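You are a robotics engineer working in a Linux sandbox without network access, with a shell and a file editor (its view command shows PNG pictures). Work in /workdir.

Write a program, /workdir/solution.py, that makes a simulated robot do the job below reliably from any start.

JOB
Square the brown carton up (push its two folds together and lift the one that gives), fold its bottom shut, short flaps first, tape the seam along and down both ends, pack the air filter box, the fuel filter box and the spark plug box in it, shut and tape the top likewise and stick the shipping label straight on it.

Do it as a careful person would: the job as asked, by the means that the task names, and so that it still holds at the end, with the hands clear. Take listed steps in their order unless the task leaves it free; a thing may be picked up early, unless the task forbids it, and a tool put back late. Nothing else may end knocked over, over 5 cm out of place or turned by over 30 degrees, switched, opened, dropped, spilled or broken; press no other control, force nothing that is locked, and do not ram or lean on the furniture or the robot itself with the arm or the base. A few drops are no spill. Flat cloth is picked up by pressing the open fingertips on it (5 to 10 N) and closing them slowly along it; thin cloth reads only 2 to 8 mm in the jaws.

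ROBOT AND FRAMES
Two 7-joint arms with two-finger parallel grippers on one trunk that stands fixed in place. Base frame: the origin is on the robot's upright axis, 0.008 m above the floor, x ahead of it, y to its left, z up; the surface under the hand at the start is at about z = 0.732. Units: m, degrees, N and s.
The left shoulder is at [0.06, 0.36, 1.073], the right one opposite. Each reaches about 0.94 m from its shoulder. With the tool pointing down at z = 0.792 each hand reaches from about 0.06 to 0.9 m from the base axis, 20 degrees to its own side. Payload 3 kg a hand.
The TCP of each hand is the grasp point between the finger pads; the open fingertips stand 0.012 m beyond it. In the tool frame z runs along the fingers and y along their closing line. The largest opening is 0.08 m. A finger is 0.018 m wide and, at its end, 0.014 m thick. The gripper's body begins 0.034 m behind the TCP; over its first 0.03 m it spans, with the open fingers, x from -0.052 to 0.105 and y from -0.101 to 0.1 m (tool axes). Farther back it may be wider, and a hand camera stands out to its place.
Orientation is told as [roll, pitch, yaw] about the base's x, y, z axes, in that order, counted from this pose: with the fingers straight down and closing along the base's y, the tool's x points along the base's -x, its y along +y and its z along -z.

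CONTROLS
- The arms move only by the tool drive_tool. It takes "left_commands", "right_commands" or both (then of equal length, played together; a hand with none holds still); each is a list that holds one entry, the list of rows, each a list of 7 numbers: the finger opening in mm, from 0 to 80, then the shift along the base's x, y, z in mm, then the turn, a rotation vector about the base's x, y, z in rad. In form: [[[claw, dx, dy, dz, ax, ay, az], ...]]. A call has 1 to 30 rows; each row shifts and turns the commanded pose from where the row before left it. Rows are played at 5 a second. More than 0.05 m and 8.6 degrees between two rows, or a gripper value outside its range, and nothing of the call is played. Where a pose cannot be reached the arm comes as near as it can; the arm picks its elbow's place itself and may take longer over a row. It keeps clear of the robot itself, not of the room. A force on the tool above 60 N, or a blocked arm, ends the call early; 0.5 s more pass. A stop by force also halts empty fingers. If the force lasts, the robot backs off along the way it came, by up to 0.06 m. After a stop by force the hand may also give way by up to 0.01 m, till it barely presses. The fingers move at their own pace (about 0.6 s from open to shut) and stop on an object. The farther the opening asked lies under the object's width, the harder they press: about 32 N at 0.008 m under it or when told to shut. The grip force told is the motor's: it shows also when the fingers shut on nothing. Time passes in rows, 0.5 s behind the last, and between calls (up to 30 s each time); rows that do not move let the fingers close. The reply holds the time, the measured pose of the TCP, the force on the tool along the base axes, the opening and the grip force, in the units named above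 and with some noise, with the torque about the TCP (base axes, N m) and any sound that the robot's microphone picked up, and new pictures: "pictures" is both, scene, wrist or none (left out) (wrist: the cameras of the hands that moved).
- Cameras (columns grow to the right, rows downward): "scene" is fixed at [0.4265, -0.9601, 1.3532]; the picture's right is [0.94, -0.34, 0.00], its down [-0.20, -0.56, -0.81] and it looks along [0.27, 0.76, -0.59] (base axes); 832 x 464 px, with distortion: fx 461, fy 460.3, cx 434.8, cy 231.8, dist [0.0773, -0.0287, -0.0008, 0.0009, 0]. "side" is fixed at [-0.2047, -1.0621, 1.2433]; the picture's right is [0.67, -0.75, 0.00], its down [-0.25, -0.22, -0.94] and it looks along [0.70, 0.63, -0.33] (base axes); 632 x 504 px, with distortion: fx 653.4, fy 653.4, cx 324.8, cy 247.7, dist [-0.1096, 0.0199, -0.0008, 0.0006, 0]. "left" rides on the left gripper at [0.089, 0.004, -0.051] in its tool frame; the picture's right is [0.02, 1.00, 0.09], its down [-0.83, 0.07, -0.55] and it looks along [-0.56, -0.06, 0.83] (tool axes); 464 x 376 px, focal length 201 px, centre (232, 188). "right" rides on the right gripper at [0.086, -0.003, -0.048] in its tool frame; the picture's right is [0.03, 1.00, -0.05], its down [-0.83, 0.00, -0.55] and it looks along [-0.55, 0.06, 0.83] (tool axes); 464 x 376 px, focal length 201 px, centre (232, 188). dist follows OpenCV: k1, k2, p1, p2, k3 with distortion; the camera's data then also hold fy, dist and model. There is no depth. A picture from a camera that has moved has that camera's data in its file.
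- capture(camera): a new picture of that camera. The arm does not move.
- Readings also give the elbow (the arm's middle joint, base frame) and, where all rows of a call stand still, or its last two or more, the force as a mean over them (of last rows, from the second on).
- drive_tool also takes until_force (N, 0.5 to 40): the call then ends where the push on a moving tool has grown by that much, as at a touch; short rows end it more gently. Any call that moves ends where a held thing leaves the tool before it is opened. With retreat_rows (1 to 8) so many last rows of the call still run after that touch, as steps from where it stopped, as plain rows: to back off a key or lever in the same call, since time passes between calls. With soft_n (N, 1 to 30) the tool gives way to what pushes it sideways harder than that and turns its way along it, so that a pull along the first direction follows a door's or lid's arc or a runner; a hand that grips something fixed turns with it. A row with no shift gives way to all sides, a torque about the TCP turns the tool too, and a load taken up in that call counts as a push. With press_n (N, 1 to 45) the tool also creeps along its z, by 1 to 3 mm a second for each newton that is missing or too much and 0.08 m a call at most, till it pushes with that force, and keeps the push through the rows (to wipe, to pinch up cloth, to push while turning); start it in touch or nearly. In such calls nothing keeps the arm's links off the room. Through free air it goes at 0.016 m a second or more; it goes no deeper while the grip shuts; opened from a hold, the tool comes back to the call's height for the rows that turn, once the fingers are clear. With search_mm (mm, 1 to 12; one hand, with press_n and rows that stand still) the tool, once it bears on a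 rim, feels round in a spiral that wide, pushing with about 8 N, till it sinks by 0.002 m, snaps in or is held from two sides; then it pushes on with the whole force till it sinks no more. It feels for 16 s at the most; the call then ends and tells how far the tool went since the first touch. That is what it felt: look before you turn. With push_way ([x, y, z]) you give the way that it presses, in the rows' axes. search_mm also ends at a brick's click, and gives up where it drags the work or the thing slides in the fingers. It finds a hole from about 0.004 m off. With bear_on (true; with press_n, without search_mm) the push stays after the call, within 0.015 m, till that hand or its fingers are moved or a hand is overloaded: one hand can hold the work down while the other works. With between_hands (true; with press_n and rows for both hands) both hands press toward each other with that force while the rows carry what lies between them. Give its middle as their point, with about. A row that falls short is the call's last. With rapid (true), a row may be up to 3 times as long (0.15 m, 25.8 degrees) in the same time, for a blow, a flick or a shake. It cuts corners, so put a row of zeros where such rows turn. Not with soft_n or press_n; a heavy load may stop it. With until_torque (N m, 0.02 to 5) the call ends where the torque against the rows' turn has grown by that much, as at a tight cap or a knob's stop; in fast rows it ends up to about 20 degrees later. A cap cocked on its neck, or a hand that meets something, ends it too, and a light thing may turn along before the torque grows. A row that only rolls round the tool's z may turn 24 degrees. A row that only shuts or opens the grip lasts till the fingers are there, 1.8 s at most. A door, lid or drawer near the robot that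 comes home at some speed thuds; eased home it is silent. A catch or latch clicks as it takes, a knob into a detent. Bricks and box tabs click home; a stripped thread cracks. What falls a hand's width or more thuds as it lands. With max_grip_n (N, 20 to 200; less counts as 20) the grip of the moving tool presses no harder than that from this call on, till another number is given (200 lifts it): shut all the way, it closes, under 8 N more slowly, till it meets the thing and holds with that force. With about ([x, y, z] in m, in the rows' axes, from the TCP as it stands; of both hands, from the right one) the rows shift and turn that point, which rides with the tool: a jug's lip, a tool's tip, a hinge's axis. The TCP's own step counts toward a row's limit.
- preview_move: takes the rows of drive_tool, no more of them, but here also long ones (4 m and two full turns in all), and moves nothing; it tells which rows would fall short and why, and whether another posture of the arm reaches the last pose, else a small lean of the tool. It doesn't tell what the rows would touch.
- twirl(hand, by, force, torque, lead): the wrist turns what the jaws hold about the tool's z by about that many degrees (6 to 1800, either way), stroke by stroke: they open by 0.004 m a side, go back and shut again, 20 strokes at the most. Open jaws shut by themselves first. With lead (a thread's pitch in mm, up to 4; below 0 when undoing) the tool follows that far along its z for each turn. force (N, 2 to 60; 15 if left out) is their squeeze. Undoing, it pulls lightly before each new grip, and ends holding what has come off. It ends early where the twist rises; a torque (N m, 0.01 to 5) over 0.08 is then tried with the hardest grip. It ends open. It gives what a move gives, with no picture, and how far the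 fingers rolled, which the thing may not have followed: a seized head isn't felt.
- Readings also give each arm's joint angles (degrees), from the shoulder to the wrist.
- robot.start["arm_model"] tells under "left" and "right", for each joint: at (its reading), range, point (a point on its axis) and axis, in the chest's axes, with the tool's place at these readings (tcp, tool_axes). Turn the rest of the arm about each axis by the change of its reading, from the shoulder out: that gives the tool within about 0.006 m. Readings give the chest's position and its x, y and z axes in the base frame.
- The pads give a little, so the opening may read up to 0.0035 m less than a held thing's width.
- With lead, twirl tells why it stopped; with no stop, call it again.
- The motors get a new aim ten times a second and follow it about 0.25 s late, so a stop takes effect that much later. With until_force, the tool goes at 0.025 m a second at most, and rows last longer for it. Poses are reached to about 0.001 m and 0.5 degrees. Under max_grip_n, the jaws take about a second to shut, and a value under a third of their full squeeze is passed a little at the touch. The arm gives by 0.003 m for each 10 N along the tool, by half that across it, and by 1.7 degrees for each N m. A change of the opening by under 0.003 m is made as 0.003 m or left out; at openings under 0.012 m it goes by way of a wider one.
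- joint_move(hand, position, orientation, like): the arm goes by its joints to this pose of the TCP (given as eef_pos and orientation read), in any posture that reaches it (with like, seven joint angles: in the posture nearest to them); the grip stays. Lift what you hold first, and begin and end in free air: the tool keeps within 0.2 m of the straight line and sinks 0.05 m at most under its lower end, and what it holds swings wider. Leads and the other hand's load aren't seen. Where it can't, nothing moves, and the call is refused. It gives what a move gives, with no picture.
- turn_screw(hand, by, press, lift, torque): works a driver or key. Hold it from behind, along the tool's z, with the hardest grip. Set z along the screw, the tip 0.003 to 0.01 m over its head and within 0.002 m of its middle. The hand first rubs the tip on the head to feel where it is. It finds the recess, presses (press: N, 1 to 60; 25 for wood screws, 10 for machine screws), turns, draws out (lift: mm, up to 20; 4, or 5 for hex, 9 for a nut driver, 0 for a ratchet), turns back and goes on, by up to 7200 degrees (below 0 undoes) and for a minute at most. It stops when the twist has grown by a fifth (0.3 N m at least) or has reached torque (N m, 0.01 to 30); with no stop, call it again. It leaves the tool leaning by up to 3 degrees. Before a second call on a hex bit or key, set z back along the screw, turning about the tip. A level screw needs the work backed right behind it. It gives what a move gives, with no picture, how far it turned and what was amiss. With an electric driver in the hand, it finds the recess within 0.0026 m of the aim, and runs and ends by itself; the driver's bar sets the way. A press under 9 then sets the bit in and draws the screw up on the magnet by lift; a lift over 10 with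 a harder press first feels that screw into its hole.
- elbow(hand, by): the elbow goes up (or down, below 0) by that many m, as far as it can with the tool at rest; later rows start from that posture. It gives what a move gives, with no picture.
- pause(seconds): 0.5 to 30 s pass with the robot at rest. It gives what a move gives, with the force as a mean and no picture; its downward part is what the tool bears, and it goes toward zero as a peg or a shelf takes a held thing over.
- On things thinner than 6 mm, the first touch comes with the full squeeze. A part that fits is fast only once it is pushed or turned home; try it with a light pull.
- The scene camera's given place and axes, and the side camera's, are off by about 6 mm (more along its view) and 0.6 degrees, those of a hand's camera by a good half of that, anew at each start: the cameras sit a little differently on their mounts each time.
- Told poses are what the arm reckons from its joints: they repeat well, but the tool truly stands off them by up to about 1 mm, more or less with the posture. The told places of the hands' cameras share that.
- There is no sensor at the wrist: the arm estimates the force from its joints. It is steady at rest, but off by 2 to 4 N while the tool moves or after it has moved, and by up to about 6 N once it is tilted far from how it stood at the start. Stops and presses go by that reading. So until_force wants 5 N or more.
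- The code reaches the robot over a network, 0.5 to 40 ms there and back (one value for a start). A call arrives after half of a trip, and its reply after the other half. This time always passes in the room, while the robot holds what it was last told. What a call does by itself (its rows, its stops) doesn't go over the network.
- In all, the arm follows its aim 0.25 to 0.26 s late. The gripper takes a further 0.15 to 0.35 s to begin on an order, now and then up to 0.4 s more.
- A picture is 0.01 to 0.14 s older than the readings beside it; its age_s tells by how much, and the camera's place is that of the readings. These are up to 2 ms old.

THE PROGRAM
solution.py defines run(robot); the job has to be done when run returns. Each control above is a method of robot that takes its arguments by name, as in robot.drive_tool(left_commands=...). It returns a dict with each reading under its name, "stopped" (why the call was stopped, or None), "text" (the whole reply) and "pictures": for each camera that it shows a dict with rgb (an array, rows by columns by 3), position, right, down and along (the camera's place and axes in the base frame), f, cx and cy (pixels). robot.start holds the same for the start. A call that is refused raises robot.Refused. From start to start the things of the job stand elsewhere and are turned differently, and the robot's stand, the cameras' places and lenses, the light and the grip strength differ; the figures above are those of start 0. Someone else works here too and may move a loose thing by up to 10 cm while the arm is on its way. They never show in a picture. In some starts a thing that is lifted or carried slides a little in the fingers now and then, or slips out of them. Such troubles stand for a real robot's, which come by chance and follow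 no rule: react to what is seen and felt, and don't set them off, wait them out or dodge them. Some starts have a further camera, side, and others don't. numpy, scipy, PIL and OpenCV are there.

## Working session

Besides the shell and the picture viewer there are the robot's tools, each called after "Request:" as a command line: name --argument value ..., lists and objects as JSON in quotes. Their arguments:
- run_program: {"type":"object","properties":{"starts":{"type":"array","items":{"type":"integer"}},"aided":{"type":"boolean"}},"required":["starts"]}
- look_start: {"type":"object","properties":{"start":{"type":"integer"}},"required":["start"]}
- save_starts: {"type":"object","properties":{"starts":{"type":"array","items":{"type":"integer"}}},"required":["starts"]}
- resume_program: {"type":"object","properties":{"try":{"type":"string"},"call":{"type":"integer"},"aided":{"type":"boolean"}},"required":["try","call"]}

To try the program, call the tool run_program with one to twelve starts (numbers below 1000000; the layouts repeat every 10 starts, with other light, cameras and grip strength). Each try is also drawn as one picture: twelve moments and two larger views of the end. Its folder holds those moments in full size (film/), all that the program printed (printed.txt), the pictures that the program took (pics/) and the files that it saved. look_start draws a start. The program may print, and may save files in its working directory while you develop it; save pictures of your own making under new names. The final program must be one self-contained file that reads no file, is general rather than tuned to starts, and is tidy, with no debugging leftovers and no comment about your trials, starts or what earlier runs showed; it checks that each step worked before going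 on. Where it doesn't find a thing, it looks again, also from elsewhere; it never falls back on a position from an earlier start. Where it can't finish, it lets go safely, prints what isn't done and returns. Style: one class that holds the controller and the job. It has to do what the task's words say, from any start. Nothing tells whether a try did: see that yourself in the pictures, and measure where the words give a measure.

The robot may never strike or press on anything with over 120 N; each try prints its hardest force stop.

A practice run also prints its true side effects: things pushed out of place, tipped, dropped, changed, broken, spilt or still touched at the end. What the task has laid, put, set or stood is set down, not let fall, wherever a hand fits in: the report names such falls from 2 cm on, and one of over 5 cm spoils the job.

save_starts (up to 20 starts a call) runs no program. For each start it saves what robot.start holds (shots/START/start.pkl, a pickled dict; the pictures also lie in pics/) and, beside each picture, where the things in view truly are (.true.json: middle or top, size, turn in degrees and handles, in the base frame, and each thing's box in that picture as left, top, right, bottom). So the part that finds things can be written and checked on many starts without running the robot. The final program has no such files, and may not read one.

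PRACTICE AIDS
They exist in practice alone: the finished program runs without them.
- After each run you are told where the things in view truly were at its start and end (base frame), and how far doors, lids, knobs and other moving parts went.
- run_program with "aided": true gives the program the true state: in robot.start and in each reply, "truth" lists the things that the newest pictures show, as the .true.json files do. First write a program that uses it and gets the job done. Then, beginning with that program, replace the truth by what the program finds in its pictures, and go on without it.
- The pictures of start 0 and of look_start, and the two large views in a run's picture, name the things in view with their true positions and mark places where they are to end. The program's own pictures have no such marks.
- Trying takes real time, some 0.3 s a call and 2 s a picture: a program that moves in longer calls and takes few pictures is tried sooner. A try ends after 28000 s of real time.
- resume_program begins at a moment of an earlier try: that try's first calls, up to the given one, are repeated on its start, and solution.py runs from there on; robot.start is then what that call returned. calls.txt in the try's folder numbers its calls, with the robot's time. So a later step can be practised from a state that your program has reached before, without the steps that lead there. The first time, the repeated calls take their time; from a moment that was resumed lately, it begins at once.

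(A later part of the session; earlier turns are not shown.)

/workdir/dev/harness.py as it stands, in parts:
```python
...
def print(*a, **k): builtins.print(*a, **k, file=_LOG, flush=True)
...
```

```bash
cd /workdir && cat gp.py; cat rp.py; ls runs/076_start31 | head -30; cat runs/070*/log.txt; cat dev/harness.py
```

```text
#!/usr/bin/env python3
import sys,glob,pickle,re
for d in sorted(glob.glob(f'/workdir/runs/{sys.argv[1]}*')):
    L=open(d+'/log.txt').read(); print(d[-11:],{k:round(float(m[1])*w,1) for k,w in (('spark',28),('air fi',55),('fuel f',42)) for m in [re.search(k+r'.*scale ([\d.]+)',L)] if m})
    f=open(d+'/replies.pkl','rb'); S={'left':[],'right':[]}
    while True:
        try: n,c,r=pickle.load(f)
        except EOFError: break
        if isinstance(r,str) or 'left_eef_pos' not in r: continue
        for h in S:
            g,F=r[h+'_finger_gap']*1000,r[h+'_grasp_force']
            if F>1.5 and g>10: S[h].append((n,g,F))
            elif S[h]:
                s=S[h]; S[h]=[]
                if max(x[2] for x in s)<27: print('  ',s[0][0],h[0],*[f'{g:.1f}/{F:.0f}' for _,g,F in s[:2]+s[2:][-1:]],end=';')
    print()
#!/usr/bin/env python3
# rp.py RUN a b : replies of calls a..b
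import sys,glob,pickle,numpy as np
np.set_printoptions(precision=3,suppress=True,linewidth=200)
f=open(glob.glob(f'/workdir/runs/{sys.argv[1]}*')[0]+'/replies.pkl','rb'); a,b=map(int,sys.argv[2:4]); last={}
while True:
    try: n,c,r=pickle.load(f)
    except EOFError: break
    if isinstance(r,str) or 'left_eef_pos' not in r: continue
    if a<=n<=b and c!='capture':
        print(n,c[:5],*[f"{h[0].upper()}{np.array(r[h+'_eef_pos'])}{np.round(r[h+'_orientation']).astype(int)} F{np.round(r[h+'_ft_force']).astype(int)} g{r[h+'_finger_gap']*1000:.1f}/{r[h+'_grasp_force']:.0f}"+(f" q{np.round(r[h+'_joint angles']).astype(int)}" if len(sys.argv)>4 else '') for h in('left','right') if n==a or np.abs(np.r_[r[h+'_eef_pos'],r[h+'_finger_gap']]-np.r_[last[h+'_eef_pos'],last[h+'_finger_gap']]).max()>0.0008],(r['stopped'] or '')[:50],*[l for l in r['text'].splitlines() if 'heard' in l])
    last=r
calls.txt
film
film.png
log.txt
pics
printed.txt
replies.pkl
solution.py
step0.pkl
step1.pkl
step10.pkl
step11.pkl
step12.pkl
step13.pkl
step14.pkl
step15.pkl
step16.pkl
step17.pkl
step18.pkl
step2.pkl
step3.pkl
step4.pkl
step5.pkl
step6.pkl
step7.pkl
step8.pkl
step9.pkl
v106.pkl
v109.pkl
v111.pkl

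 20: 0.7/0 0.7/0 0.7/0 
 24: 0.0/27 0.0/27 0.0/27 
 30: 0.0/26 0.0/27 0.0/27 
 200: 0.0/27 0.0/27 0.0/26 
 20: 42.2/18 heard: crack 31.3/18 26.2/17 
 24: 24.8/20 24.8/20 24.8/20 
 30: 24.5/31 24.5/31 24.5/30 
 200: 24.5/34 24.5/34 24.5/34 
 20: 0.9/0 0.9/0 0.9/0 
 24: 0.0/30 0.0/31 0.0/31 
 30: 0.0/0 0.0/0 0.0/0 
 200: 0.0/35 0.0/34 0.0/35 
 20: 50.3/18 50.3/17 50.3/17 
 24: 50.2/22 50.2/21 50.2/21 
 30: 48.6/24 48.6/24 48.6/24 
 200: 41.4/41 heard: crack 40.7/37 40.7/37 
 20: 0.0/6 0.0/6 0.0/6 
 24: 0.0/27 0.0/27 0.0/27 
 30: 0.0/0 0.0/0 0.0/0 
 200: 0.0/46 0.0/46 0.0/46 
 20: 48.2/13 48.2/12 48.2/13 
 24: 44.4/17 heard: crack 41.8/19 40.8/19 
 30: 38.0/22 35.0/24 35.0/25 
 200: 23.8/67 23.8/67 23.8/67 

# ================= development harness
import pickle, os, time, builtins, traceback
np.set_printoptions(precision=4, suppress=True, linewidth=170)
_LOG = open('log.txt', 'w')
def print(*a, **k): builtins.print(*a, **k, file=_LOG, flush=True)
TRUE_NAMES = {'gun': 'red tape gun', 'label': 'shipping label', 'feeder': 'shipping label', 'board': 'leaflet'}
def true_carton(T):
    t = {k[13:]: v for k, v in T.items() if k.startswith('brown')}
    th = [t[k]['now'] if k != 'back wall' else 180 - t[k]['now'] for k in ('left wall', 'right wall', 'back wall') if k in t]
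    th = th[0] if th else 90.
    s, h, e = 0.075 * cos(th), 0.075 * sin(th), 0.0017
    mid = dict(front=np.array([-s, 0, -h - e]), back=np.array([s, 0, h + e]), right=np.array([0.11 + e, 0, 0]), left=np.array([-0.11 - e, 0, 0]))
    A, B = [], []
    for k, v in t.items():
        w = k.split()
        if k == '': A.append(mid['front']); B.append(v['centre'])
        elif w[-1] == 'wall': A += [mid[w[0]], mid[w[0]] - 0.05 * Y]; B += [v['centre'], np.array(v['centre']) + 0.05 * np.array(v['axis'])]
        elif w[-1] == 'flap': A.append(mid[w[0]] + Y * (1 if w[1] == 'top' else -1) * (0.0505 if w[0] in ('front', 'back') else 0.047)); B.append(v['pivot'])
    if len(A) < 4: return None
    A, B = np.array(A), np.array(B)
    R = Rotation.align_vectors(B - B.mean(0), A - A.mean(0))[0].as_matrix(); C = B.mean(0) - R @ A.mean(0)
    return C, R, th, {k: v for k, v in t.items() if 'flap' in k}, C + R @ mid['front']
class Dev(CartonPacker):
    n = 0; truth = {}; verbose = False; stale = True
    def call(self, control, **a):
        self.n += 1
        try: r = super().call(control, **a)
        except RuntimeError as e: self.n -= 1; print(f'   [{self.n}] {str(e)[:170]}'); raise
        if control == 'capture':
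            self.truth = {**({} if self.stale else self.truth), **{t['name']: t for t in r.get('truth') or ()}}; self.stale = False
            return r
        ex = [l[:150] for l in r['text'].split('\n') if not l.startswith(('t:', 'left_', 'right_', 'chest', 'stops so far', 'stopped', 'heard: rip', 'right joints allow', 'left joints allow'))]
        f = max(np.linalg.norm(self.force(h)) for h in HANDS)
        if ex or f > 35 or r['stopped'] and 'until_force' not in a: print(f'   [{self.n}] {control} F{f:.0f}', (r['stopped'] or '')[:110], ex)
        if self.verbose: self.tell()
        return r
    def tell(self, tag=''):
        F = self.frames['carton']
        print(f'   [{self.n}]', tag, *[f"{h[0].upper()} {(within(inverse(F), self.pose(h))[0] * 1000).round(1)} F{(self.force(h) @ F[1]).round(1)} g{self.gap(h) * 1000:.0f}" for h in HANDS])
    def picture(self, hand):
        v = super().picture(hand); v['n'] = self.n
        pickle.dump({k: x for k, x in v.items() if k not in ('smooth', 'tones', 'free')}, open(f'v{self.n}.pkl', 'wb'))
        return v
    def peek(self, tag='', cam='scene'):
        self.stale = True; p = self.call('capture', camera=cam)['pictures'][cam]; pickle.dump(p, open(f'p{self.n}.pkl', 'wb'))
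        print(f'   [{self.n}] peek', tag, self.versus('carton')); self.stale = True
    def versus(self, name):
        if name not in self.frames: return ''
        F = self.frames[name]
        if name == 'carton':
            t = true_carton(self.truth)
            if not t: return ''
            C, R, th, flaps, front = t; out = f'true th {th:.1f} at {((C if self.middle else front) - F[0]) @ F[1] * 1000 // 0.1 / 10} yaw {wrap(heading(R[:, 0]) - place_of(F)[2], 0, 180):.1f}'
            if self.middle:
                up = [v for v in flaps.values() if v['pivot'][2] > C[2]]
                out += f' tilt {np.degrees(np.arccos(min(abs(R[2, 1]), 1))):.1f} flaps ' + str([next((round(v['now']) for v in up if (np.array(v['pivot']) - C) @ F[1] @ d > 0.05), None) for d in (-Y, X, Y, -X)])
            return out
        t = self.truth.get(TRUE_NAMES.get(name, name))
        if not t: return ''
        p = np.array(t['handles'][0] if name == 'gun' else t['centre'])
        return f"true at {(p - F[0]) @ F[1] * 1000 // 0.1 / 10} yaw {wrap(t['yaw'] + 90 * (name in ('label', 'feeder', 'board')) - place_of(F)[2], 0, 180):.1f}" + (f" scale {max(t['size']) / GOODS[name][0]:.3f} tilt {t.get('tilt')}" if name in GOODS else '')
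    def locate(self, name, views, *a, **k):
        FITS.clear(); ok = super().locate(name, views, *a, **k); self.stale = True
        print(f"  [{self.n}] {name[:6]} v{[v['n'] for v in views]} {FITS}", *((np.round(place_of(self.frames[name]), 3), np.round(self.forms[name], 2 if name in GOODS else 1), self.versus(name)) if ok else ['NOT FOUND']))
        return ok
    def run(self, first=0, last=99):
        for i, (name, *step) in list(enumerate(self.steps()))[first:last + 1]:
            pickle.dump({k: v for k, v in self.__dict__.items() if k != 'robot'}, open(f'step{i}.pkl', 'wb'))
            print(f"STEP {i} {name} (call {self.n}, t {self.reading['t']:.0f}, cpu {time.process_time():.0f})")
            try: self.attempt(*step, **({'tries': TRIES} if TRIES else {}))
            except Exception: print(*traceback.format_exc().splitlines()[-1 if 'RuntimeError' in traceback.format_exc()[-300:] else -9:], sep='\n'); return
        pickle.dump({k: v for k, v in self.__dict__.items() if k != 'robot'}, open(f'step{i + 1}.pkl', 'wb'))
        print(f"END (call {self.n}, t {self.reading['t']:.0f}, cpu {time.process_time():.0f})")
FITS = []; _fit = fit_outline
def fit_outline(*a, **k):
    r = _fit(*a, **k); FITS.append(round(float(r[1]), 2)); return r
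class Tape:
    """Records the replies; with AT, first plays those of the earlier run up to that call."""
    def __init__(self, robot):
        self.robot, self.start, self.Refused, self.out, self.old = robot, robot.start, robot.Refused, open('replies.pkl', 'wb'), []
    def load(self, n):
        f = open(f'/workdir/runs/{RESUME}/replies.pkl', 'rb')
        while True:
            try: e = pickle.load(f)
            except EOFError: break
            if n < e[0] <= AT: self.old.append(e)
    def __getattr__(self, control):
        def call(**a):
            if self.old:
                _, c, r = self.old.pop(0); assert c == control, (self.job.n, c, control)
            else:
                try: r = getattr(self.robot, control)(**a)
                except self.Refused as e: r = str(e)
            pickle.dump((self.job.n, control, r), self.out); self.out.flush()
            if isinstance(r, str): raise self.Refused(r)
            return r
        return call
def run(robot):
    robot = Tape(robot)
    if RESUME:
        j = Dev.__new__(Dev); j.__dict__.update(pickle.load(open(f'/workdir/runs/{RESUME}/step{FIRST}.pkl', 'rb'))); j.robot = robot; j.verbose = False; j.patch()
    else: j = Dev(robot)
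    robot.job = j
    if AT: robot.load(j.n)
    j.run(FIRST, LAST)
_cg = Dev.check_grip
def check_grip(self, hand, views):
    FITS.clear(); a = self.held[hand][1]
    try: _cg(self, hand, views)
    finally: b = self.held[hand][1]; print(f"  [{self.n}] grip v{[v['n'] for v in views]} {FITS}", ((b[0] - a[0]) * 1000).round(1), np.degrees(rotvec(b[1] @ a[1].T))[1].round(1))
Dev.check_grip = check_grip
def goods(self):
    self.stale = True; self.call('capture', camera='scene'); self.call('capture', camera='left'); self.call('capture', camera='right'); F = self.frames['carton']
    print('   goods', self.versus('carton'), *[f"\n     {n[:3]} {((np.array(t['centre']) - F[0]) @ F[1] * 1000).round()} yaw {wrap(t['yaw'] - place_of(F)[2], 0, 90):.0f} tilt {t.get('tilt')}" for n in GOODS for t in [self.truth.get(n)] if t])
Dev.goods = goods
def patch(self):
    self.__dict__.setdefault('stances', dict.fromkeys(self.forms, 0)); self.__dict__.setdefault('flaws', [])
    if 'feeder' not in self.forms:
        for d in (self.frames, self.boxes): d['feeder'] = d.pop('label')
        self.forms['feeder'] = []; self.stances['feeder'] = 0
Dev.patch = patch
def confirm_carton(self):
    V = [self.picture(hand) for hand in HANDS]; share, _, values = self.fit('carton', V, place_of(self.frames['carton']))
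    print(f"  [{self.n}] confirm {share:.2f} {apart(self.resting('carton', values[:3]), self.frames['carton']) * 1000:.0f}")
Dev.confirm_carton = confirm_carton
def let_go(self, hand, opening):
    n = self.held[hand][0]
    if n in GOODS: print(f"  [{self.n}] release {n[:3]} {GOODS[n][1] * self.forms[n][0] * 1000:.1f} gap {self.gap(hand) * 1000:.1f} F {self.reading[hand + '_grasp_force']:.0f}")
    CartonPacker.let_go(self, hand, opening)
Dev.let_go = let_go
def patch(self):
    if 'homes' not in self.__dict__:
        self.homes = {'gun': self.gun_home}
        for n in GOODS: self.forms[n] = np.r_[self.forms[n], 0]
Dev.patch = patch
```

```bash
cd /workdir && ./gp.py 076; ./gp.py 064; ./gp.py 063;  grep -h -i "crack\|release" runs/076_start31/log.txt; grep -n "def box_grip" -A14 src/b_paths.py
```

```text
076_start30 {'spark': 26.0, 'air fi': 51.5, 'fuel f': 39.0}
   49 l 50.0/16 50.0/17 50.0/16;   66 r 42.4/17;   80 r 42.6/17 42.6/16 42.4/17;   234 l 56.8/8;
076_start31 {'spark': 26.0, 'air fi': 51.0, 'fuel f': 39.0}
   50 r 25.2/22 25.2/22 25.2/22;   68 l 44.9/18 44.7/18 44.7/18;   86 r 31.9/22 31.0/22 31.0/22;   235 r 22.0/23 22.0/22 22.0/22;   294 r 22.0/22 22.0/22 22.0/22;   370 l 60.3/2;   369 r 61.2/2 61.2/2;   401 r 25.2/22 25.2/22 25.2/22;   422 l 42.6/20 42.6/20 42.6/21;   444 r 31.0/22 31.0/22 31.0/22;   495 r 22.0/22 22.0/22 22.0/22;
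076_start32 {'spark': 26.7, 'air fi': 52.0, 'fuel f': 39.6}
   43 l 50.5/16 50.3/15 50.3/16;   61 l 26.0/16 26.0/16 26.0/16;   76 l 38.7/16 38.7/16 38.7/17;   350 l 59.5/3;   349 r 60.5/2 60.5/2;
064_start20 {'spark': 26.0, 'air fi': 51.5, 'fuel f': 39.0}
   31 l 41.1/16;   44 l 34.3/15 29.6/17 23.8/18;   127 r 30.9/14 24.8/16 19.0/17;
064_start21 {'spark': 26.0, 'air fi': 51.0, 'fuel f': 39.0}
   23 l 38.6/16 38.6/16 38.6/17;   39 r 25.7/16 25.7/16 25.7/16;   57 r 50.3/17 50.3/16 50.3/17;
064_start23 {'spark': 28.3, 'air fi': 55.5, 'fuel f': 42.6}
   23 l 28.2/19 28.2/18 28.2/18;   38 l 55.0/17 55.0/18 55.0/18;   55 l 46.2/19 46.2/18 46.2/18;   187 l 79.9/2 79.9/2;   298 l 59.2/2;   297 r 60.3/2 60.5/3;   326 l 28.2/19 28.2/19 28.2/19;   347 l 55.0/18 55.0/18 55.0/19;   369 l 42.0/19 42.0/19 42.0/19;
064_start25 {'spark': 29.7, 'air fi': 58.5, 'fuel f': 44.4}
   24 l 57.3/18 57.3/18 57.3/19;   41 l 44.1/18 44.1/18 43.7/18;   60 l 29.3/19 29.3/19 29.3/19;   245 r 80.0/2;   246 l 80.0/2;   326 l 60.5/3;   325 r 60.8/3 60.5/2;   354 l 29.3/19 29.3/19 29.3/19;   375 l 57.3/18 57.3/18 57.3/20;   400 l 57.3/18 57.3/20 57.3/19;   419 l 43.7/19 43.7/19 43.7/19;
063_start16 {}

  [55] release spa 25.7 gap 25.2 F 22
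   [68] drive_tool F3  ['heard: crack']
  [73] release air 50.6 gap 44.7 F 18
   [86] drive_tool F2  ['heard: crack']
  [92] release fue 38.3 gap 31.0 F 22
  [408] release spa 25.8 gap 25.2 F 22
  [429] release air 49.2 gap 42.6 F 21
  [451] release fue 35.1 gap 31.0 F 22
108:def box_grip(size, way, lean=27, tilt=0, skew=0):
109-    """The tool's pose on a box, in the frame at the middle of its base; the camera is toward way * x."""
110-    return (way * min(0.0006 * lean, size[0] / 2 - 0.014) * X + (size[2] - 0.004) * Z,
111-            turn(Z, skew) @ turn(X, tilt) @ aim(way * sin(lean) * X - cos(lean) * Z, way * X),
112-            min(1000 * size[1] + 22 + (abs(tilt) + abs(skew)) / 3, 80))
113-
114-
115-def settled(grip, tilt=0):
116-    """A grip once the thing has turned square to the jaws, and with the hand tilted from there."""
117-    closing = grip[1][:, 1] * np.sign(grip[1][1, 1])
118-    return grip[0], turn(X, tilt) @ Rotation.from_quat([*np.cross(closing, Y), 1 + closing[1]]).as_matrix() @ grip[1], grip[2]
119-
120-
121-def label_grip(x, rise, pitch, opening, way):
122-    """The tool points along x and down, and its fingers close on the label's faces."""
```

```bash
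cd /workdir && cat > solution.py <<'E'
import numpy as np
def run(robot):
    out = open('log.txt', 'w')
    F = lambda r: f"{r['right_grasp_force']:.0f}"
    def rows(ws, dz=0, **k): return robot.drive_tool(right_commands=[[[float(w), 0, 0, dz * (-1) ** i, 0, 0, 0] for i, w in enumerate(ws)]], **k)
    rows([80], max_grip_n=200)
    for name in ('plain', 'moving', 'held'):
        print('\n', name, file=out)
        for w in np.arange(22.2, 19.7, -0.1):
            print(f'{w:.1f}>', end='', file=out)
            for k in range(2):
                t = rows([w + 5 + k])['t']
                r = rows([w]) if name == 'plain' else rows([w, w], 0.3) if name == 'moving' else rows([w] * 5)
                print(F(r), F(robot.pause(seconds=0.5)), F(robot.pause(seconds=1)), f"({r['t'] - t:.1f})" if name == 'plain' else '', end=',', file=out, flush=True)
            print(end=' ', file=out)
    rows([60]); out.flush()
    raise SystemExit('test only')
E
```

```text
(no output)
```

Request:
resume_program --try "064_start23" --call 202

```text
start 23: the program crashed; ended at 1255 s after 602 calls; force stops 0; side effects: none; picture: runs/078_start23/film.png
truly, at the start (base frame, m): brown carton middle [0.74, 0.001, 0.749], turned -104.0 degrees; air filter box middle [0.659, 0.205, 0.767], turned -112.0 degrees; brown carton inside top [0.696, 0.012, 0.825], turned -104.0 degrees; fuel filter box middle [0.793, 0.19, 0.767], turned 109.0 degrees; spark plug box middle [0.747, 0.299, 0.761], turned 175.0 degrees; shipping label middle [0.91, 0.198, 0.822], turned -93.0 degrees; brown carton back bottom flap middle [0.618, -0.124, 0.758], turned to 0.0 degrees (shut 90.0, open 0.0); brown carton right bottom flap middle [0.613, -0.159, 0.751], turned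 to -0.0 degrees (shut 90.0, open 0.0); brown carton front bottom flap middle [0.653, 0.022, 0.749], turned to 0.0 degrees (shut 90.0, open 0.0); brown carton back wall middle [0.704, -0.145, 0.758], turned to 178.0 degrees (shut 90.0, open 0.0); brown carton left bottom flap middle [0.665, 0.055, 0.755], turned to 0.0 degrees (shut 90.0, open 0.0); brown carton right wall middle [0.696, -0.179, 0.751], turned to 2.0 degrees (shut 90.0, open 0.0); brown carton left wall middle [0.748, 0.035, 0.755], turned to 2.0 degrees (shut 90.0, open 0.0); brown carton back top flap middle [0.79, -0.166, 0.758], turned to 0.0 degrees (shut 90.0, open 0.0); brown carton right top flap middle [0.778, -0.199, 0.751], turned to -0.0 degrees (shut 90.0, open 0.0); brown carton front top flap middle [0.826, -0.02, 0.749], turned to 0.0 degrees (shut 90.0, open 0.0)
truly, at the end (base frame, m): brown carton middle [0.658, -0.188, 0.873], turned -11.0 degrees; air filter box middle [0.636, 0.384, 0.767], turned -111.0 degrees; fuel filter box middle [0.848, 0.336, 0.767], turned 78.0 degrees; spark plug box middle [0.755, 0.36, 0.761], turned 176.0 degrees; shipping label middle [0.91, 0.198, 0.822], turned -93.0 degrees; red tape gun middle [0.787, -0.506, 0.776], turned 9.0 degrees; brown carton front bottom flap middle [0.663, -0.158, 0.947], turned to 53.3 degrees (shut 90.0, open 0.0); brown carton left bottom flap middle [0.603, -0.101, 0.919], turned to 92.0 degrees (shut 90.0, open 0.0); brown carton back bottom flap middle [0.687, -0.069, 0.947], turned to 53.3 degrees (shut 90.0, open 0.0); brown carton left wall middle [0.566, -0.092, 0.873], turned to 87.4 degrees (shut 90.0, open 0.0); brown carton front top flap middle [0.658, -0.187, 0.785], turned to 2.0 degrees (shut 90.0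, open 0.0); brown carton back wall middle [0.693, -0.039, 0.873], turned to 92.6 degrees (shut 90.0, open 0.0); brown carton right top flap middle [0.785, -0.135, 0.789], turned to -0.0 degrees (shut 90.0, open 0.0); brown carton left top flap middle [0.566, -0.092, 0.789], turned to 0.0 degrees (shut 90.0, open 0.0); brown carton back top flap middle [0.693, -0.039, 0.785], turned to -0.1 degrees (shut 90.0, open 0.0)
truly, parts that move: brown carton back bottom flap turns from 90 (shut) to 0 (open) degrees: 0 at the start, 0 to 53.3 on the way, 53.3 at the end; brown carton right bottom flap turns from 90 (shut) to 0 (open) degrees: -0 at the start, -0 to -0 on the way, -0 at the end; brown carton front bottom flap turns from 90 (shut) to 0 (open) degrees: 0 at the start, 0 to 53.3 on the way, 53.3 at the end; brown carton back wall turns from 90 (shut) to 0 (open) degrees: 178 at the start, 92.6 to 178 on the way, 92.6 at the end; brown carton left bottom flap turns from 90 (shut) to 0 (open) degrees: 0 at the start, 0 to 92 on the way, 92 at the end; brown carton right wall turns from 90 (shut) to 0 (open) degrees: 2 at the start, 2 to 2 on the way, 2 at the end; brown carton left wall turns from 90 (shut) to 0 (open) degrees: 2 at the start, 2 to 87.4 on the way, 87.4 at the end; brown carton back top flap turns from 90 (shut) to 0 (open) degrees: 0 at the start, -0.1 to 0 on the way, -0.1 at the end
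test only
```

```bash
cd /workdir && cat runs/078*/log.txt
```

```text
 plain
22.2>0 0 0 (1.1),0 0 0 (0.9), 22.1>0 0 0 (1.1),0 0 0 (1.1), 22.0>0 0 0 (1.1),0 0 0 (0.9), 21.9>0 0 0 (0.9),0 0 0 (1.1), 21.8>4 4 4 (1.1),0 0 0 (1.2), 21.7>0 0 0 (1.1),0 0 0 (0.9), 21.6>0 0 0 (0.9),0 0 0 (1.1), 21.5>6 7 6 (1.1),66 66 66 (1.3), 21.4>7 7 7 (1.1),6 7 7 (1.1), 21.3>7 7 6 (0.9),6 7 7 (1.1), 21.2>6 7 6 (1.2),7 6 6 (0.9), 21.1>13 13 13 (1.8),14 13 13 (1.8), 21.0>13 13 13 (1.8),26 14 13 (1.3), 20.9>26 13 13 (0.9),13 13 14 (1.9), 20.8>20 20 20 (1.3),20 20 20 (1.1), 20.7>20 20 20 (1.3),20 19 20 (0.9), 20.6>20 20 19 (0.9),20 20 20 (1.3), 20.5>13 13 13 (1.2),13 12 13 (1.1), 20.4>20 20 20 (0.9),20 20 20 (1.0), 20.3>20 20 20 (1.1),19 20 20 (1.1), 20.2>20 20 20 (0.9),20 20 20 (0.9), 20.1>20 19 19 (1.3),20 20 20 (1.1), 20.0>27 26 26 (0.9),26 26 26 (1.4), 19.9>26 26 26 (1.3),27 26 26 (0.9), 19.8>26 26 26 (1.2),26 27 27 (1.3), 
 moving
22.2>0 0 0 ,0 0 0 , 22.1>0 0 0 ,0 0 0 , 22.0>0 0 0 ,0 0 0 , 21.9>0 0 0 ,0 0 0 , 21.8>0 0 0 ,0 0 0 , 21.7>0 0 0 ,0 0 0 , 21.6>0 0 0 ,0 0 0 , 21.5>7 7 6 ,0 0 0 , 21.4>7 7 7 ,7 7 7 , 21.3>7 7 6 ,6 7 6 , 21.2>7 7 6 ,6 7 7 , 21.1>13 13 14 ,13 14 14 , 21.0>13 13 13 ,13 14 13 , 20.9>14 13 13 ,13 14 13 , 20.8>20 19 20 ,19 20 20 , 20.7>20 20 20 ,20 20 19 , 20.6>20 20 20 ,20 20 20 , 20.5>13 14 13 ,13 14 13 , 20.4>20 20 20 ,19 20 20 , 20.3>20 20 20 ,20 20 20 , 20.2>20 20 20 ,20 20 19 , 20.1>20 20 20 ,19 20 20 , 20.0>26 27 26 ,26 27 26 , 19.9>26 26 26 ,26 27 27 , 19.8>26 26 26 ,26 26 26 , 
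 held
22.2>0 0 0 ,0 1 0 , 22.1>0 0 0 ,0 0 0 , 22.0>0 0 0 ,0 0 0 , 21.9>0 0 0 ,0 0 0 , 21.8>0 0 0 ,0 0 0 , 21.7>0 0 0 ,0 0 0 , 21.6>0 0 0 ,0 0 0 , 21.5>6 6 6 ,65 66 66 , 21.4>6 6 6 ,6 6 7 , 21.3>6 7 7 ,7 7 7 , 21.2>6 7 6 ,6 6 6 , 21.1>13 13 13 ,13 13 13 , 21.0>14 13 13 ,13 14 14 , 20.9>14 13 14 ,13 13 14 , 20.8>20 19 19 ,20 20 20 , 20.7>20 20 20 ,20 20 20 , 20.6>20 20 20 ,20 20 20 , 20.5>13 13 14 ,13 14 13 , 20.4>20 20 20 ,20 20 20 , 20.3>20 20 20 ,20 20 20 , 20.2>20 20 20 ,20 20 20 , 20.1>20 20 20 ,20 20 20 , 20.0>26 26 26 ,26 26 26 , 19.9>26 26 26 ,26 27 26 , 19.8>26 26 26 ,26 26 26 , 
```

```bash
cd /workdir && wc -l runs/073_start20/solution.py runs/070_start20/solution.py; tail -40 runs/070_start20/solution.py
```

```text
  13 runs/073_start20/solution.py
  13 runs/070_start20/solution.py
  26 total
import numpy as np
def run(robot):
    out = open('log.txt', 'w')
    def show(r): print(f"{r['left_finger_gap'] * 1000:.1f}/{r['left_grasp_force']:.0f}", *[l for l in r['text'].splitlines() if 'heard' in l], end=' ', file=out, flush=True)
    def ask(w, hold=1, dz=0, **k): return robot.drive_tool(left_commands=[[[float(w), 0, 0, dz, 0, 0, 0]] * (1 + hold)], **k)
    for p, yaw in (([0.693, 0.0, 0.752], -103), ([0.63, -0.12, 0.763], -107)):
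        robot.joint_move(hand='left', position=[p[0], p[1], p[2] + 0.09], orientation=[0, 0, yaw]); ask(80, 2, -30)
        for limit in (20, 24, 30, 200):
            print('\n', limit, file=out, end=': ')
            show(ask(0, 2, max_grip_n=limit))
            for i in range(2): show(robot.pause(seconds=1.5))
            ask(80)
        ask(80, 2, 30)
```

```bash
cd /workdir && cat > solution.py <<'E'
import numpy as np
def run(robot):
    out = open('log.txt', 'w')
    T = {t['name']: t for t in robot.start['truth']}
    def fmt(r): return f"{r['left_finger_gap'] * 1000:.1f}/{r['left_grasp_force']:.1f}" + ''.join(l for l in r['text'].splitlines() if 'heard' in l) + (r['stopped'] or '')[:50]
    def rows(R, **k): return robot.drive_tool(left_commands=[[[float(x) for x in (list(r) + [0] * 7)[:7]] for r in R]], **k)
    p, yaw, W = [0.63, -0.12, 0.763], -107, 51.2
    if 'air filter box' in T: p = np.array(T['air filter box']['centre']) + [0, 0, 0.013]
    robot.joint_move(hand='left', position=[p[0], p[1], p[2] + 0.09], orientation=[0, 0, yaw]); rows([[80, 0, 0, -30]] * 3)
    for k in range(7):
        print('\n', k, end=': ', file=out)
        for w in W + np.arange(1.5 + 0.04 * k, -5, -0.3):
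            r = rows([[w + 4 + k * 0.5], [w, 0, 0, 0.3], [w, 0, 0, -0.3], [w], [w]])
            print(f'{w:.1f}>{fmt(r)}', end=' ', file=out, flush=True)
            if r['left_grasp_force'] > 3: break
        print('| up', fmt(rows([[w, 0, 0, 10]] * 6)), fmt(rows([[w, -25, 0, 0, 0, 0, 0.13]] * 4 + [[w, 25, 0, 0, 0, 0, -0.13]] * 4)), fmt(rows([[w]] * 3)), fmt(rows([[w, 0, 0, -10]] * 6)), end='', file=out)
        rows([[80]])
    rows([[80, 0, 0, 30]] * 3); out.flush()
    raise SystemExit('test only')
E
```

```text
(no output)
```

Request:
run_program --starts '[20,40]' --aided true

```text
start 20: the program crashed; ended at 394 s after 196 calls; force stops 0; side effects: air filter box broken; picture: runs/079_start20/film.png
truly, at the start (base frame, m): brown carton middle [0.66, -0.335, 0.734], turned -97.0 degrees; air filter box middle [0.63, -0.12, 0.751], turned -107.0 degrees; brown carton inside top [0.615, -0.33, 0.81], turned -97.0 degrees; fuel filter box middle [0.738, -0.162, 0.751], turned 170.0 degrees; spark plug box middle [0.693, 0.0, 0.745], turned 77.0 degrees; shipping label middle [0.796, -0.023, 0.807], turned -119.0 degrees; brown carton back bottom flap middle [0.553, -0.473, 0.743], turned to 0.0 degrees (shut 90.0, open 0.0); brown carton right bottom flap middle [0.552, -0.508, 0.736], turned to -0.0 degrees (shut 90.0, open 0.0); brown carton front bottom flap middle [0.571, -0.324, 0.734], turned to 0.0 degrees (shut 90.0, open 0.0); brown carton back wall middle [0.641, -0.484, 0.743], turned to 178.0 degrees (shut 90.0, open 0.0); brown carton left bottom flap middle [0.58, -0.29, 0.74], turned to 0.0 degrees (shut 90.0, open 0.0); brown carton right wall middle [0.636, -0.519, 0.736], turned to 2.0 degrees (shut 90.0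, open 0.0); label feeder middle [0.819, -0.035, 0.769], turned -119.0 degrees; brown carton left wall middle [0.664, -0.301, 0.74], turned to 2.0 degrees (shut 90.0, open 0.0); brown carton back top flap middle [0.729, -0.495, 0.743], turned to 0.0 degrees (shut 90.0, open 0.0); brown carton right top flap middle [0.72, -0.53, 0.736], turned to -0.0 degrees (shut 90.0, open 0.0)
truly, at the end (base frame, m): brown carton middle [0.66, -0.335, 0.734], turned -97.0 degrees; air filter box middle [0.63, -0.121, 0.749], turned -107.0 degrees; brown carton inside top [0.615, -0.33, 0.81], turned -97.0 degrees; fuel filter box middle [0.738, -0.162, 0.751], turned 170.0 degrees; spark plug box middle [0.693, 0.0, 0.745], turned 77.0 degrees; shipping label middle [0.796, -0.023, 0.807], turned -119.0 degrees; brown carton left bottom flap middle [0.58, -0.29, 0.74], turned to 0.0 degrees (shut 90.0, open 0.0); brown carton left wall middle [0.664, -0.301, 0.74], turned to 2.0 degrees (shut 90.0, open 0.0); label feeder middle [0.819, -0.035, 0.769], turned -119.0 degrees; brown carton front bottom flap middle [0.571, -0.324, 0.734], turned to 0.0 degrees (shut 90.0, open 0.0); brown carton left top flap middle [0.748, -0.311, 0.74], turned to 0.0 degrees (shut 90.0, open 0.0); brown carton front top flap middle [0.748, -0.347, 0.734], turned to 0.0 degrees (shut 90.0, open 0.0); brown carton back bottom flap middle [0.553, -0.473, 0.743], turned to 0.0 degrees (shut 90.0, open 0.0); brown carton right bottom flap middle [0.552, -0.508, 0.736], turned to -0.0 degrees (shut 90.0, open 0.0); brown carton back wall middle [0.641, -0.484, 0.743], turned to 178.0 degrees (shut 90.0, open 0.0); brown carton right wall middle [0.636, -0.519, 0.736], turned to 2.0 degrees (shut 90.0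, open 0.0)
truly, parts that move: brown carton back bottom flap turns from 90 (shut) to 0 (open) degrees: 0 at the start, 0 to 0 on the way, 0 at the end; brown carton right bottom flap turns from 90 (shut) to 0 (open) degrees: -0 at the start, -0 to -0 on the way, -0 at the end; brown carton front bottom flap turns from 90 (shut) to 0 (open) degrees: 0 at the start, 0 to 0 on the way, 0 at the end; brown carton back wall turns from 90 (shut) to 0 (open) degrees: 178 at the start, 178 to 178 on the way, 178 at the end; brown carton left bottom flap turns from 90 (shut) to 0 (open) degrees: 0 at the start, 0 to 0 on the way, 0 at the end; brown carton right wall turns from 90 (shut) to 0 (open) degrees: 2 at the start, 2 to 2 on the way, 2 at the end; brown carton left wall turns from 90 (shut) to 0 (open) degrees: 2 at the start, 2 to 2 on the way, 2 at the end; brown carton back top flap turns from 90 (shut) to 0 (open) degrees: 0 at the start, 0 to 0 on the way, 0 at the end
test only

start 40: the program crashed; ended at 387 s after 196 calls; force stops 0; side effects: air filter box broken; picture: runs/079_start40/film.png
truly, at the start (base frame, m): brown carton middle [0.66, -0.335, 0.734], turned -97.0 degrees; air filter box middle [0.63, -0.12, 0.751], turned -107.0 degrees; brown carton inside top [0.615, -0.33, 0.81], turned -97.0 degrees; fuel filter box middle [0.738, -0.162, 0.751], turned 170.0 degrees; spark plug box middle [0.693, 0.0, 0.745], turned 77.0 degrees; shipping label middle [0.796, -0.023, 0.807], turned -119.0 degrees; brown carton back bottom flap middle [0.553, -0.473, 0.743], turned to 0.0 degrees (shut 90.0, open 0.0); brown carton front bottom flap middle [0.571, -0.324, 0.734], turned to 0.0 degrees (shut 90.0, open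 0.0); brown carton left bottom flap middle [0.58, -0.29, 0.74], turned to 0.0 degrees (shut 90.0, open 0.0); brown carton right bottom flap middle [0.552, -0.508, 0.736], turned to -0.0 degrees (shut 90.0, open 0.0); brown carton back wall middle [0.641, -0.484, 0.743], turned to 178.0 degrees (shut 90.0, open 0.0); brown carton left wall middle [0.664, -0.301, 0.74], turned to 2.0 degrees (shut 90.0, open 0.0); brown carton right wall middle [0.636, -0.519, 0.736], turned to 2.0 degrees (shut 90.0, open 0.0); label feeder middle [0.819, -0.035, 0.769], turned -119.0 degrees; brown carton left top flap middle [0.748, -0.311, 0.74], turned to 0.0 degrees (shut 90.0, open 0.0); brown carton back top flap middle [0.729, -0.495, 0.743], turned to 0.0 degrees (shut 90.0, open 0.0)
truly, at the end (base frame, m): brown carton middle [0.66, -0.335, 0.734], turned -97.0 degrees; air filter box middle [0.63, -0.12, 0.751], turned -107.0 degrees; brown carton inside top [0.615, -0.33, 0.81], turned -97.0 degrees; fuel filter box middle [0.738, -0.162, 0.751], turned 170.0 degrees; spark plug box middle [0.693, 0.0, 0.745], turned 77.0 degrees; shipping label middle [0.796, -0.023, 0.807], turned -119.0 degrees; brown carton left bottom flap middle [0.58, -0.29, 0.74], turned to 0.0 degrees (shut 90.0, open 0.0); brown carton left wall middle [0.664, -0.301, 0.74], turned to 2.0 degrees (shut 90.0, open 0.0); label feeder middle [0.819, -0.035, 0.769], turned -119.0 degrees; brown carton front bottom flap middle [0.571, -0.324, 0.734], turned to 0.0 degrees (shut 90.0, open 0.0); brown carton left top flap middle [0.748, -0.311, 0.74], turned to 0.0 degrees (shut 90.0, open 0.0); brown carton front top flap middle [0.748, -0.347, 0.734], turned to 0.0 degrees (shut 90.0, open 0.0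); brown carton back bottom flap middle [0.553, -0.473, 0.743], turned to 0.0 degrees (shut 90.0, open 0.0); brown carton right bottom flap middle [0.552, -0.508, 0.736], turned to -0.0 degrees (shut 90.0, open 0.0); brown carton back wall middle [0.641, -0.484, 0.743], turned to 178.0 degrees (shut 90.0, open 0.0); brown carton right wall middle [0.636, -0.519, 0.736], turned to 2.0 degrees (shut 90.0, open 0.0)
truly, parts that move: brown carton back bottom flap turns from 90 (shut) to 0 (open) degrees: 0 at the start, 0 to 0 on the way, 0 at the end; brown carton front bottom flap turns from 90 (shut) to 0 (open) degrees: 0 at the start, 0 to 0 on the way, 0 at the end; brown carton left bottom flap turns from 90 (shut) to 0 (open) degrees: 0 at the start, 0 to 0 on the way, 0 at the end; brown carton right bottom flap turns from 90 (shut) to 0 (open) degrees: -0 at the start, -0 to -0 on the way, -0 at the end; brown carton back wall turns from 90 (shut) to 0 (open) degrees: 178 at the start, 178 to 178 on the way, 178 at the end; brown carton left wall turns from 90 (shut) to 0 (open) degrees: 2 at the start, 2 to 2 on the way, 2 at the end; brown carton right wall turns from 90 (shut) to 0 (open) degrees: 2 at the start, 2 to 2 on the way, 2 at the end; brown carton left top flap turns from 90 (shut) to 0 (open) degrees: 0 at the start, 0 to 0 on the way, 0 at the end
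test only
```

```bash
cd /workdir && cat runs/079*/log.txt
```

```text
 0: 52.7>53.0/0.1 52.4>52.0/0.0 52.1>52.0/0.1 51.8>52.0/0.0 51.5>51.7/0.1 51.2>51.7/0.0 50.9>51.0/0.8 50.6>51.0/0.0heard: crack 50.3>50.0/0.1 50.0>50.0/0.1 49.7>49.6/0.0 49.4>49.3/0.1 49.1>49.3/0.2 48.8>48.3/0.1 48.5>48.3/0.1 48.2>48.3/0.1 47.9>48.3/0.1 47.6>47.3/0.2 47.3>47.3/0.1 47.0>46.9/0.0 46.7>46.9/0.1 46.4>46.2/1.5 | up 46.2/1.0 46.2/1.0 46.2/0.6 46.2/1.1
 1: 52.7>52.7/0.1 52.4>52.7/0.1 52.1>51.7/0.2 51.8>51.7/0.1 51.5>51.7/0.1 51.2>51.7/0.1 50.9>50.7/0.2 50.6>50.7/0.1 50.3>50.7/0.0 50.0>49.6/0.0 49.7>49.6/0.1 49.4>49.6/0.1 49.1>49.3/0.0 48.8>49.3/0.1 48.5>47.9/0.0 48.2>47.9/0.1 47.9>47.9/0.1 47.6>47.9/0.1 47.3>47.6/0.0 47.0>47.6/0.0 46.7>46.6/0.4 46.4>46.6/0.8 | up 46.6/0.1 46.6/0.1 46.6/0.0 47.3/2.1
 2: 52.8>52.7/0.0 52.5>52.7/0.0 52.2>51.7/0.4 51.9>51.7/0.1 51.6>51.7/0.0 51.3>51.0/0.1 51.0>51.0/0.1 50.7>51.0/0.1 50.4>50.0/0.3 50.1>50.0/0.1 49.8>50.0/0.0 49.5>50.0/0.2 49.2>49.0/0.2 48.9>49.0/0.1 48.6>49.0/0.0 48.3>47.9/0.5 48.0>47.6/0.1 47.7>47.6/0.0 47.4>47.6/0.1 47.1>46.6/0.2 46.8>46.9/0.1 46.5>46.9/0.1 | up 46.9/0.0 46.9/0.3 46.9/0.1 47.3/1.2
 3: 52.8>52.7/0.0 52.5>52.7/0.0 52.2>52.7/0.0 51.9>51.7/0.0 51.6>51.7/0.1 51.3>51.7/0.0 51.0>50.7/0.1 50.7>50.7/0.0 50.4>50.7/0.1 50.1>50.7/0.0 49.8>49.6/0.1 49.5>49.6/0.0 49.2>49.6/0.2 48.9>48.6/0.0 48.6>48.6/0.1 48.3>48.3/0.0 48.0>48.3/0.1 47.7>47.3/0.1 47.4>47.3/0.0 47.1>47.3/0.0 46.8>46.6/0.8 46.5>46.6/1.0 46.2>45.6/6.4 | up 45.6/6.2 45.6/5.4 45.6/5.4 45.6/5.6
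 4: 52.9>53.0/0.0 52.6>53.0/0.2 52.3>52.0/0.1 52.0>52.0/0.2 51.7>52.0/0.0 51.4>51.0/0.1 51.1>51.0/0.1 50.8>51.0/0.1 50.5>50.3/0.1 50.2>50.3/0.0 49.9>50.3/0.0 49.6>49.3/0.0 49.3>49.3/0.0 49.0>49.3/0.0 48.7>48.6/0.0 48.4>48.3/0.2 48.1>48.3/0.0 47.8>47.3/0.0 47.5>47.3/0.0 47.2>47.3/0.1 46.9>46.6/1.1 46.6>46.6/0.1 46.3>45.6/5.4 | up 45.6/5.5 45.6/5.7 45.6/6.2 45.6/6.4
 5: 52.9>52.7/0.0 52.6>52.7/0.1 52.3>51.7/0.0 52.0>51.7/0.1 51.7>51.7/0.1 51.4>51.7/0.0 51.1>50.7/0.0 50.8>50.7/0.0 50.5>50.7/0.1 50.2>50.7/0.0 49.9>49.6/0.1 49.6>49.6/0.0 49.3>49.6/0.1 49.0>48.6/0.0 48.7>48.6/0.1 48.4>48.6/0.1 48.1>47.6/0.1 47.8>47.6/0.1 47.5>47.6/0.1 47.2>47.6/0.0 46.9>47.3/0.0 46.6>46.6/1.7 46.3>46.6/0.3 | up 46.6/0.1 46.6/0.1 46.6/0.0 46.6/0.1
 6: 52.9>52.7/0.1 52.6>52.7/0.0 52.3>52.7/0.0 52.0>51.7/0.0 51.7>51.7/0.0 51.4>51.7/0.0 51.1>50.7/0.1 50.8>50.7/0.0 50.5>50.7/0.1 50.2>50.7/0.1 49.9>49.6/0.1 49.6>49.6/0.1 49.3>49.6/0.1 49.0>48.6/0.1 48.7>48.6/0.1 48.4>48.6/0.0 48.1>47.6/0.1 47.8>47.6/0.2 47.5>47.6/0.0 47.2>47.6/0.1 46.9>46.6/0.1 46.6>46.6/0.1 46.3>46.6/0.1 | up 46.6/0.1 46.6/0.0 46.6/0.0 46.6/0.0
 0: 52.7>53.0/0.0 52.4>52.0/0.2 52.1>52.0/0.1 51.8>51.8/0.0 51.5>51.8/0.0 51.2>51.0/1.2 50.9>51.1/1.4 50.6>50.6/2.9 50.3>50.6/0.1heard: crackstopped in row 3 (left hand): the held thing left  50.0>49.6/0.1 49.7>49.6/0.1 49.4>49.4/0.0 49.1>49.4/0.0 48.8>48.5/0.2 48.5>48.5/0.1 48.2>48.5/0.1 47.9>47.5/0.0 47.6>47.5/0.1 47.3>47.5/0.0 47.0>47.0/0.0 46.7>47.0/0.0 46.4>45.8/0.0 | up 45.8/0.0 45.8/0.1 45.8/0.0 45.8/0.0
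 1: 52.7>52.9/0.0 52.4>52.9/0.1 52.1>51.8/0.1 51.8>51.8/0.0 51.5>51.8/0.0 51.2>50.9/0.0 50.9>50.9/0.0 50.6>50.9/0.1 50.3>49.9/0.0 50.0>49.9/0.1 49.7>49.9/0.2 49.4>49.9/0.0 49.1>48.8/0.0 48.8>48.8/0.0 48.5>48.7/0.1 48.2>47.8/0.1 47.9>47.8/0.0 47.6>47.8/0.1 47.3>47.8/0.1 47.0>46.8/0.1 46.7>46.8/0.1 46.4>46.8/0.0 | up 46.8/0.2 46.8/0.1 46.8/0.3 46.8/0.1
 2: 52.8>52.8/0.1 52.5>52.8/0.1 52.2>51.8/0.1 51.9>51.8/0.1 51.6>51.4/0.0 51.3>51.4/0.2 51.0>51.4/0.0 50.7>50.4/0.1 50.4>50.4/0.0 50.1>50.4/0.1 49.8>49.4/0.1 49.5>49.4/0.1 49.2>49.4/0.1 48.9>48.4/0.0 48.6>48.4/0.0 48.3>48.4/0.1 48.0>48.4/0.2 47.7>47.4/0.0 47.4>47.4/0.1 47.1>47.4/0.1 46.8>46.4/0.1 46.5>46.4/0.0 | up 46.4/0.2 46.4/0.1 46.4/0.0 46.4/0.3
 3: 52.8>53.0/0.1 52.5>53.0/0.1 52.2>52.0/0.1 51.9>52.0/0.0 51.6>52.0/0.0 51.3>51.0/0.1 51.0>51.0/0.1 50.7>51.0/0.0 50.4>50.0/0.1 50.1>50.0/0.0 49.8>50.0/0.0 49.5>50.0/0.1 49.2>49.0/0.0 48.9>49.0/0.1 48.6>49.0/0.2 48.3>48.0/0.1 48.0>48.0/0.0 47.7>48.0/0.1 47.4>47.0/0.0 47.1>47.0/0.0 46.8>47.0/0.0 46.5>47.0/0.0 46.2>46.0/0.1 | up 46.0/0.1 46.0/0.0 46.0/0.1 46.0/0.1
 4: 52.9>53.0/0.0 52.6>53.0/0.1 52.3>52.0/0.0 52.0>52.0/0.1 51.7>52.0/0.0 51.4>51.0/0.1 51.1>51.0/0.1 50.8>51.0/0.1 50.5>50.0/0.1 50.2>50.0/0.0 49.9>50.0/0.2 49.6>50.0/0.1 49.3>49.0/0.1 49.0>49.0/0.1 48.7>49.0/0.0 48.4>47.9/0.0 48.1>47.9/0.0 47.8>47.9/0.1 47.5>47.9/0.0 47.2>46.9/0.1 46.9>46.9/0.1 46.6>46.9/0.0 46.3>45.8/0.1 | up 45.8/0.0 45.8/0.2 45.8/0.1 45.8/0.4
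 5: 52.9>53.0/0.1 52.6>53.0/0.1 52.3>52.0/0.0 52.0>52.0/0.0 51.7>52.0/0.1 51.4>51.0/0.1 51.1>51.0/0.0 50.8>51.0/0.1 50.5>51.0/0.0 50.2>50.0/0.1 49.9>50.0/0.1 49.6>50.0/0.2 49.3>49.0/0.1 49.0>49.0/0.1 48.7>49.0/0.0 48.4>48.2/0.0 48.1>48.2/0.0 47.8>48.2/0.1 47.5>47.3/0.0 47.2>47.3/0.0 46.9>47.3/0.1 46.6>46.3/0.0 46.3>46.3/0.0 | up 46.3/0.0 46.3/0.1 46.3/0.0 46.3/0.0
 6: 52.9>53.0/0.1 52.6>53.0/0.0 52.3>52.0/0.1 52.0>52.0/0.1 51.7>52.0/0.1 51.4>51.0/0.1 51.1>51.0/0.0 50.8>51.0/0.0 50.5>50.9/0.1 50.2>49.9/0.0 49.9>49.9/0.0 49.6>49.8/0.0 49.3>49.8/0.1 49.0>48.8/0.0 48.7>48.8/0.1 48.4>48.8/0.1 48.1>47.8/0.1 47.8>47.8/0.1 47.5>47.8/0.1 47.2>47.8/0.1 46.9>46.7/0.0 46.6>46.7/0.1 46.3>46.7/0.1 | up 46.7/0.0 46.7/0.1 46.7/0.1 46.7/0.1
```

```bash
cd /workdir && cat > solution.py <<'E'
import numpy as np
def run(robot):
    out = open('log.txt', 'w')
    T = {t['name']: t for t in robot.start['truth']}
    for h, name, limit, yaw in (('left', 'air filter box', 200, -107), ('right', 'fuel filter box', 20, -10)):
        def fmt(r): return f"{r[h + '_finger_gap'] * 1000:.1f}/{r[h + '_grasp_force']:.0f}" + ''.join(l for l in r['text'].splitlines() if 'heard' in l) + (r['stopped'] or '')[:20]
        def rows(R, **k): return robot.drive_tool(**{h + '_commands': [[[float(x) for x in (list(r) + [0] * 7)[:7]] for r in R]]}, **k)
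        p = np.array(T[name]['centre']) + [0, 0, 0.013]; W = sorted(T[name]['size'])[1] * 1000
        robot.joint_move(hand=h, position=[p[0], p[1], p[2] + 0.09], orientation=[0, 0, yaw]); rows([[80, 0, 0, -30]] * 3, max_grip_n=limit)
        print('\n', name, W, limit, end='', file=out); bad = False
        for u in (1.6, 2.0, 2.5):
            for moving in (0.3, 0):
                print('\n', u, moving, end=': ', file=out)
                for k in range(5):
                    w = W - u - 0.03 * k
                    rows([[w + (4, 5.3, 7.6, 12.2, 20.8)[k]]])
                    r = rows([[w, 0, 0, moving], [w, 0, 0, -moving], [w], [w]])
                    print(fmt(r), end=' ', file=out, flush=True)
                    bad = bad or 'crack' in r['text']
                if bad: break
            if bad: break
        rows([[80]]); rows([[80, 0, 0, 30]] * 4); robot.joint_move(hand=h, position=[0.5, 0.4 * (1 if h == 'left' else -1), 1.0], orientation=[0, 0, 0])
    out.flush()
    raise SystemExit('test only')
E
```

```text
(no output)
```

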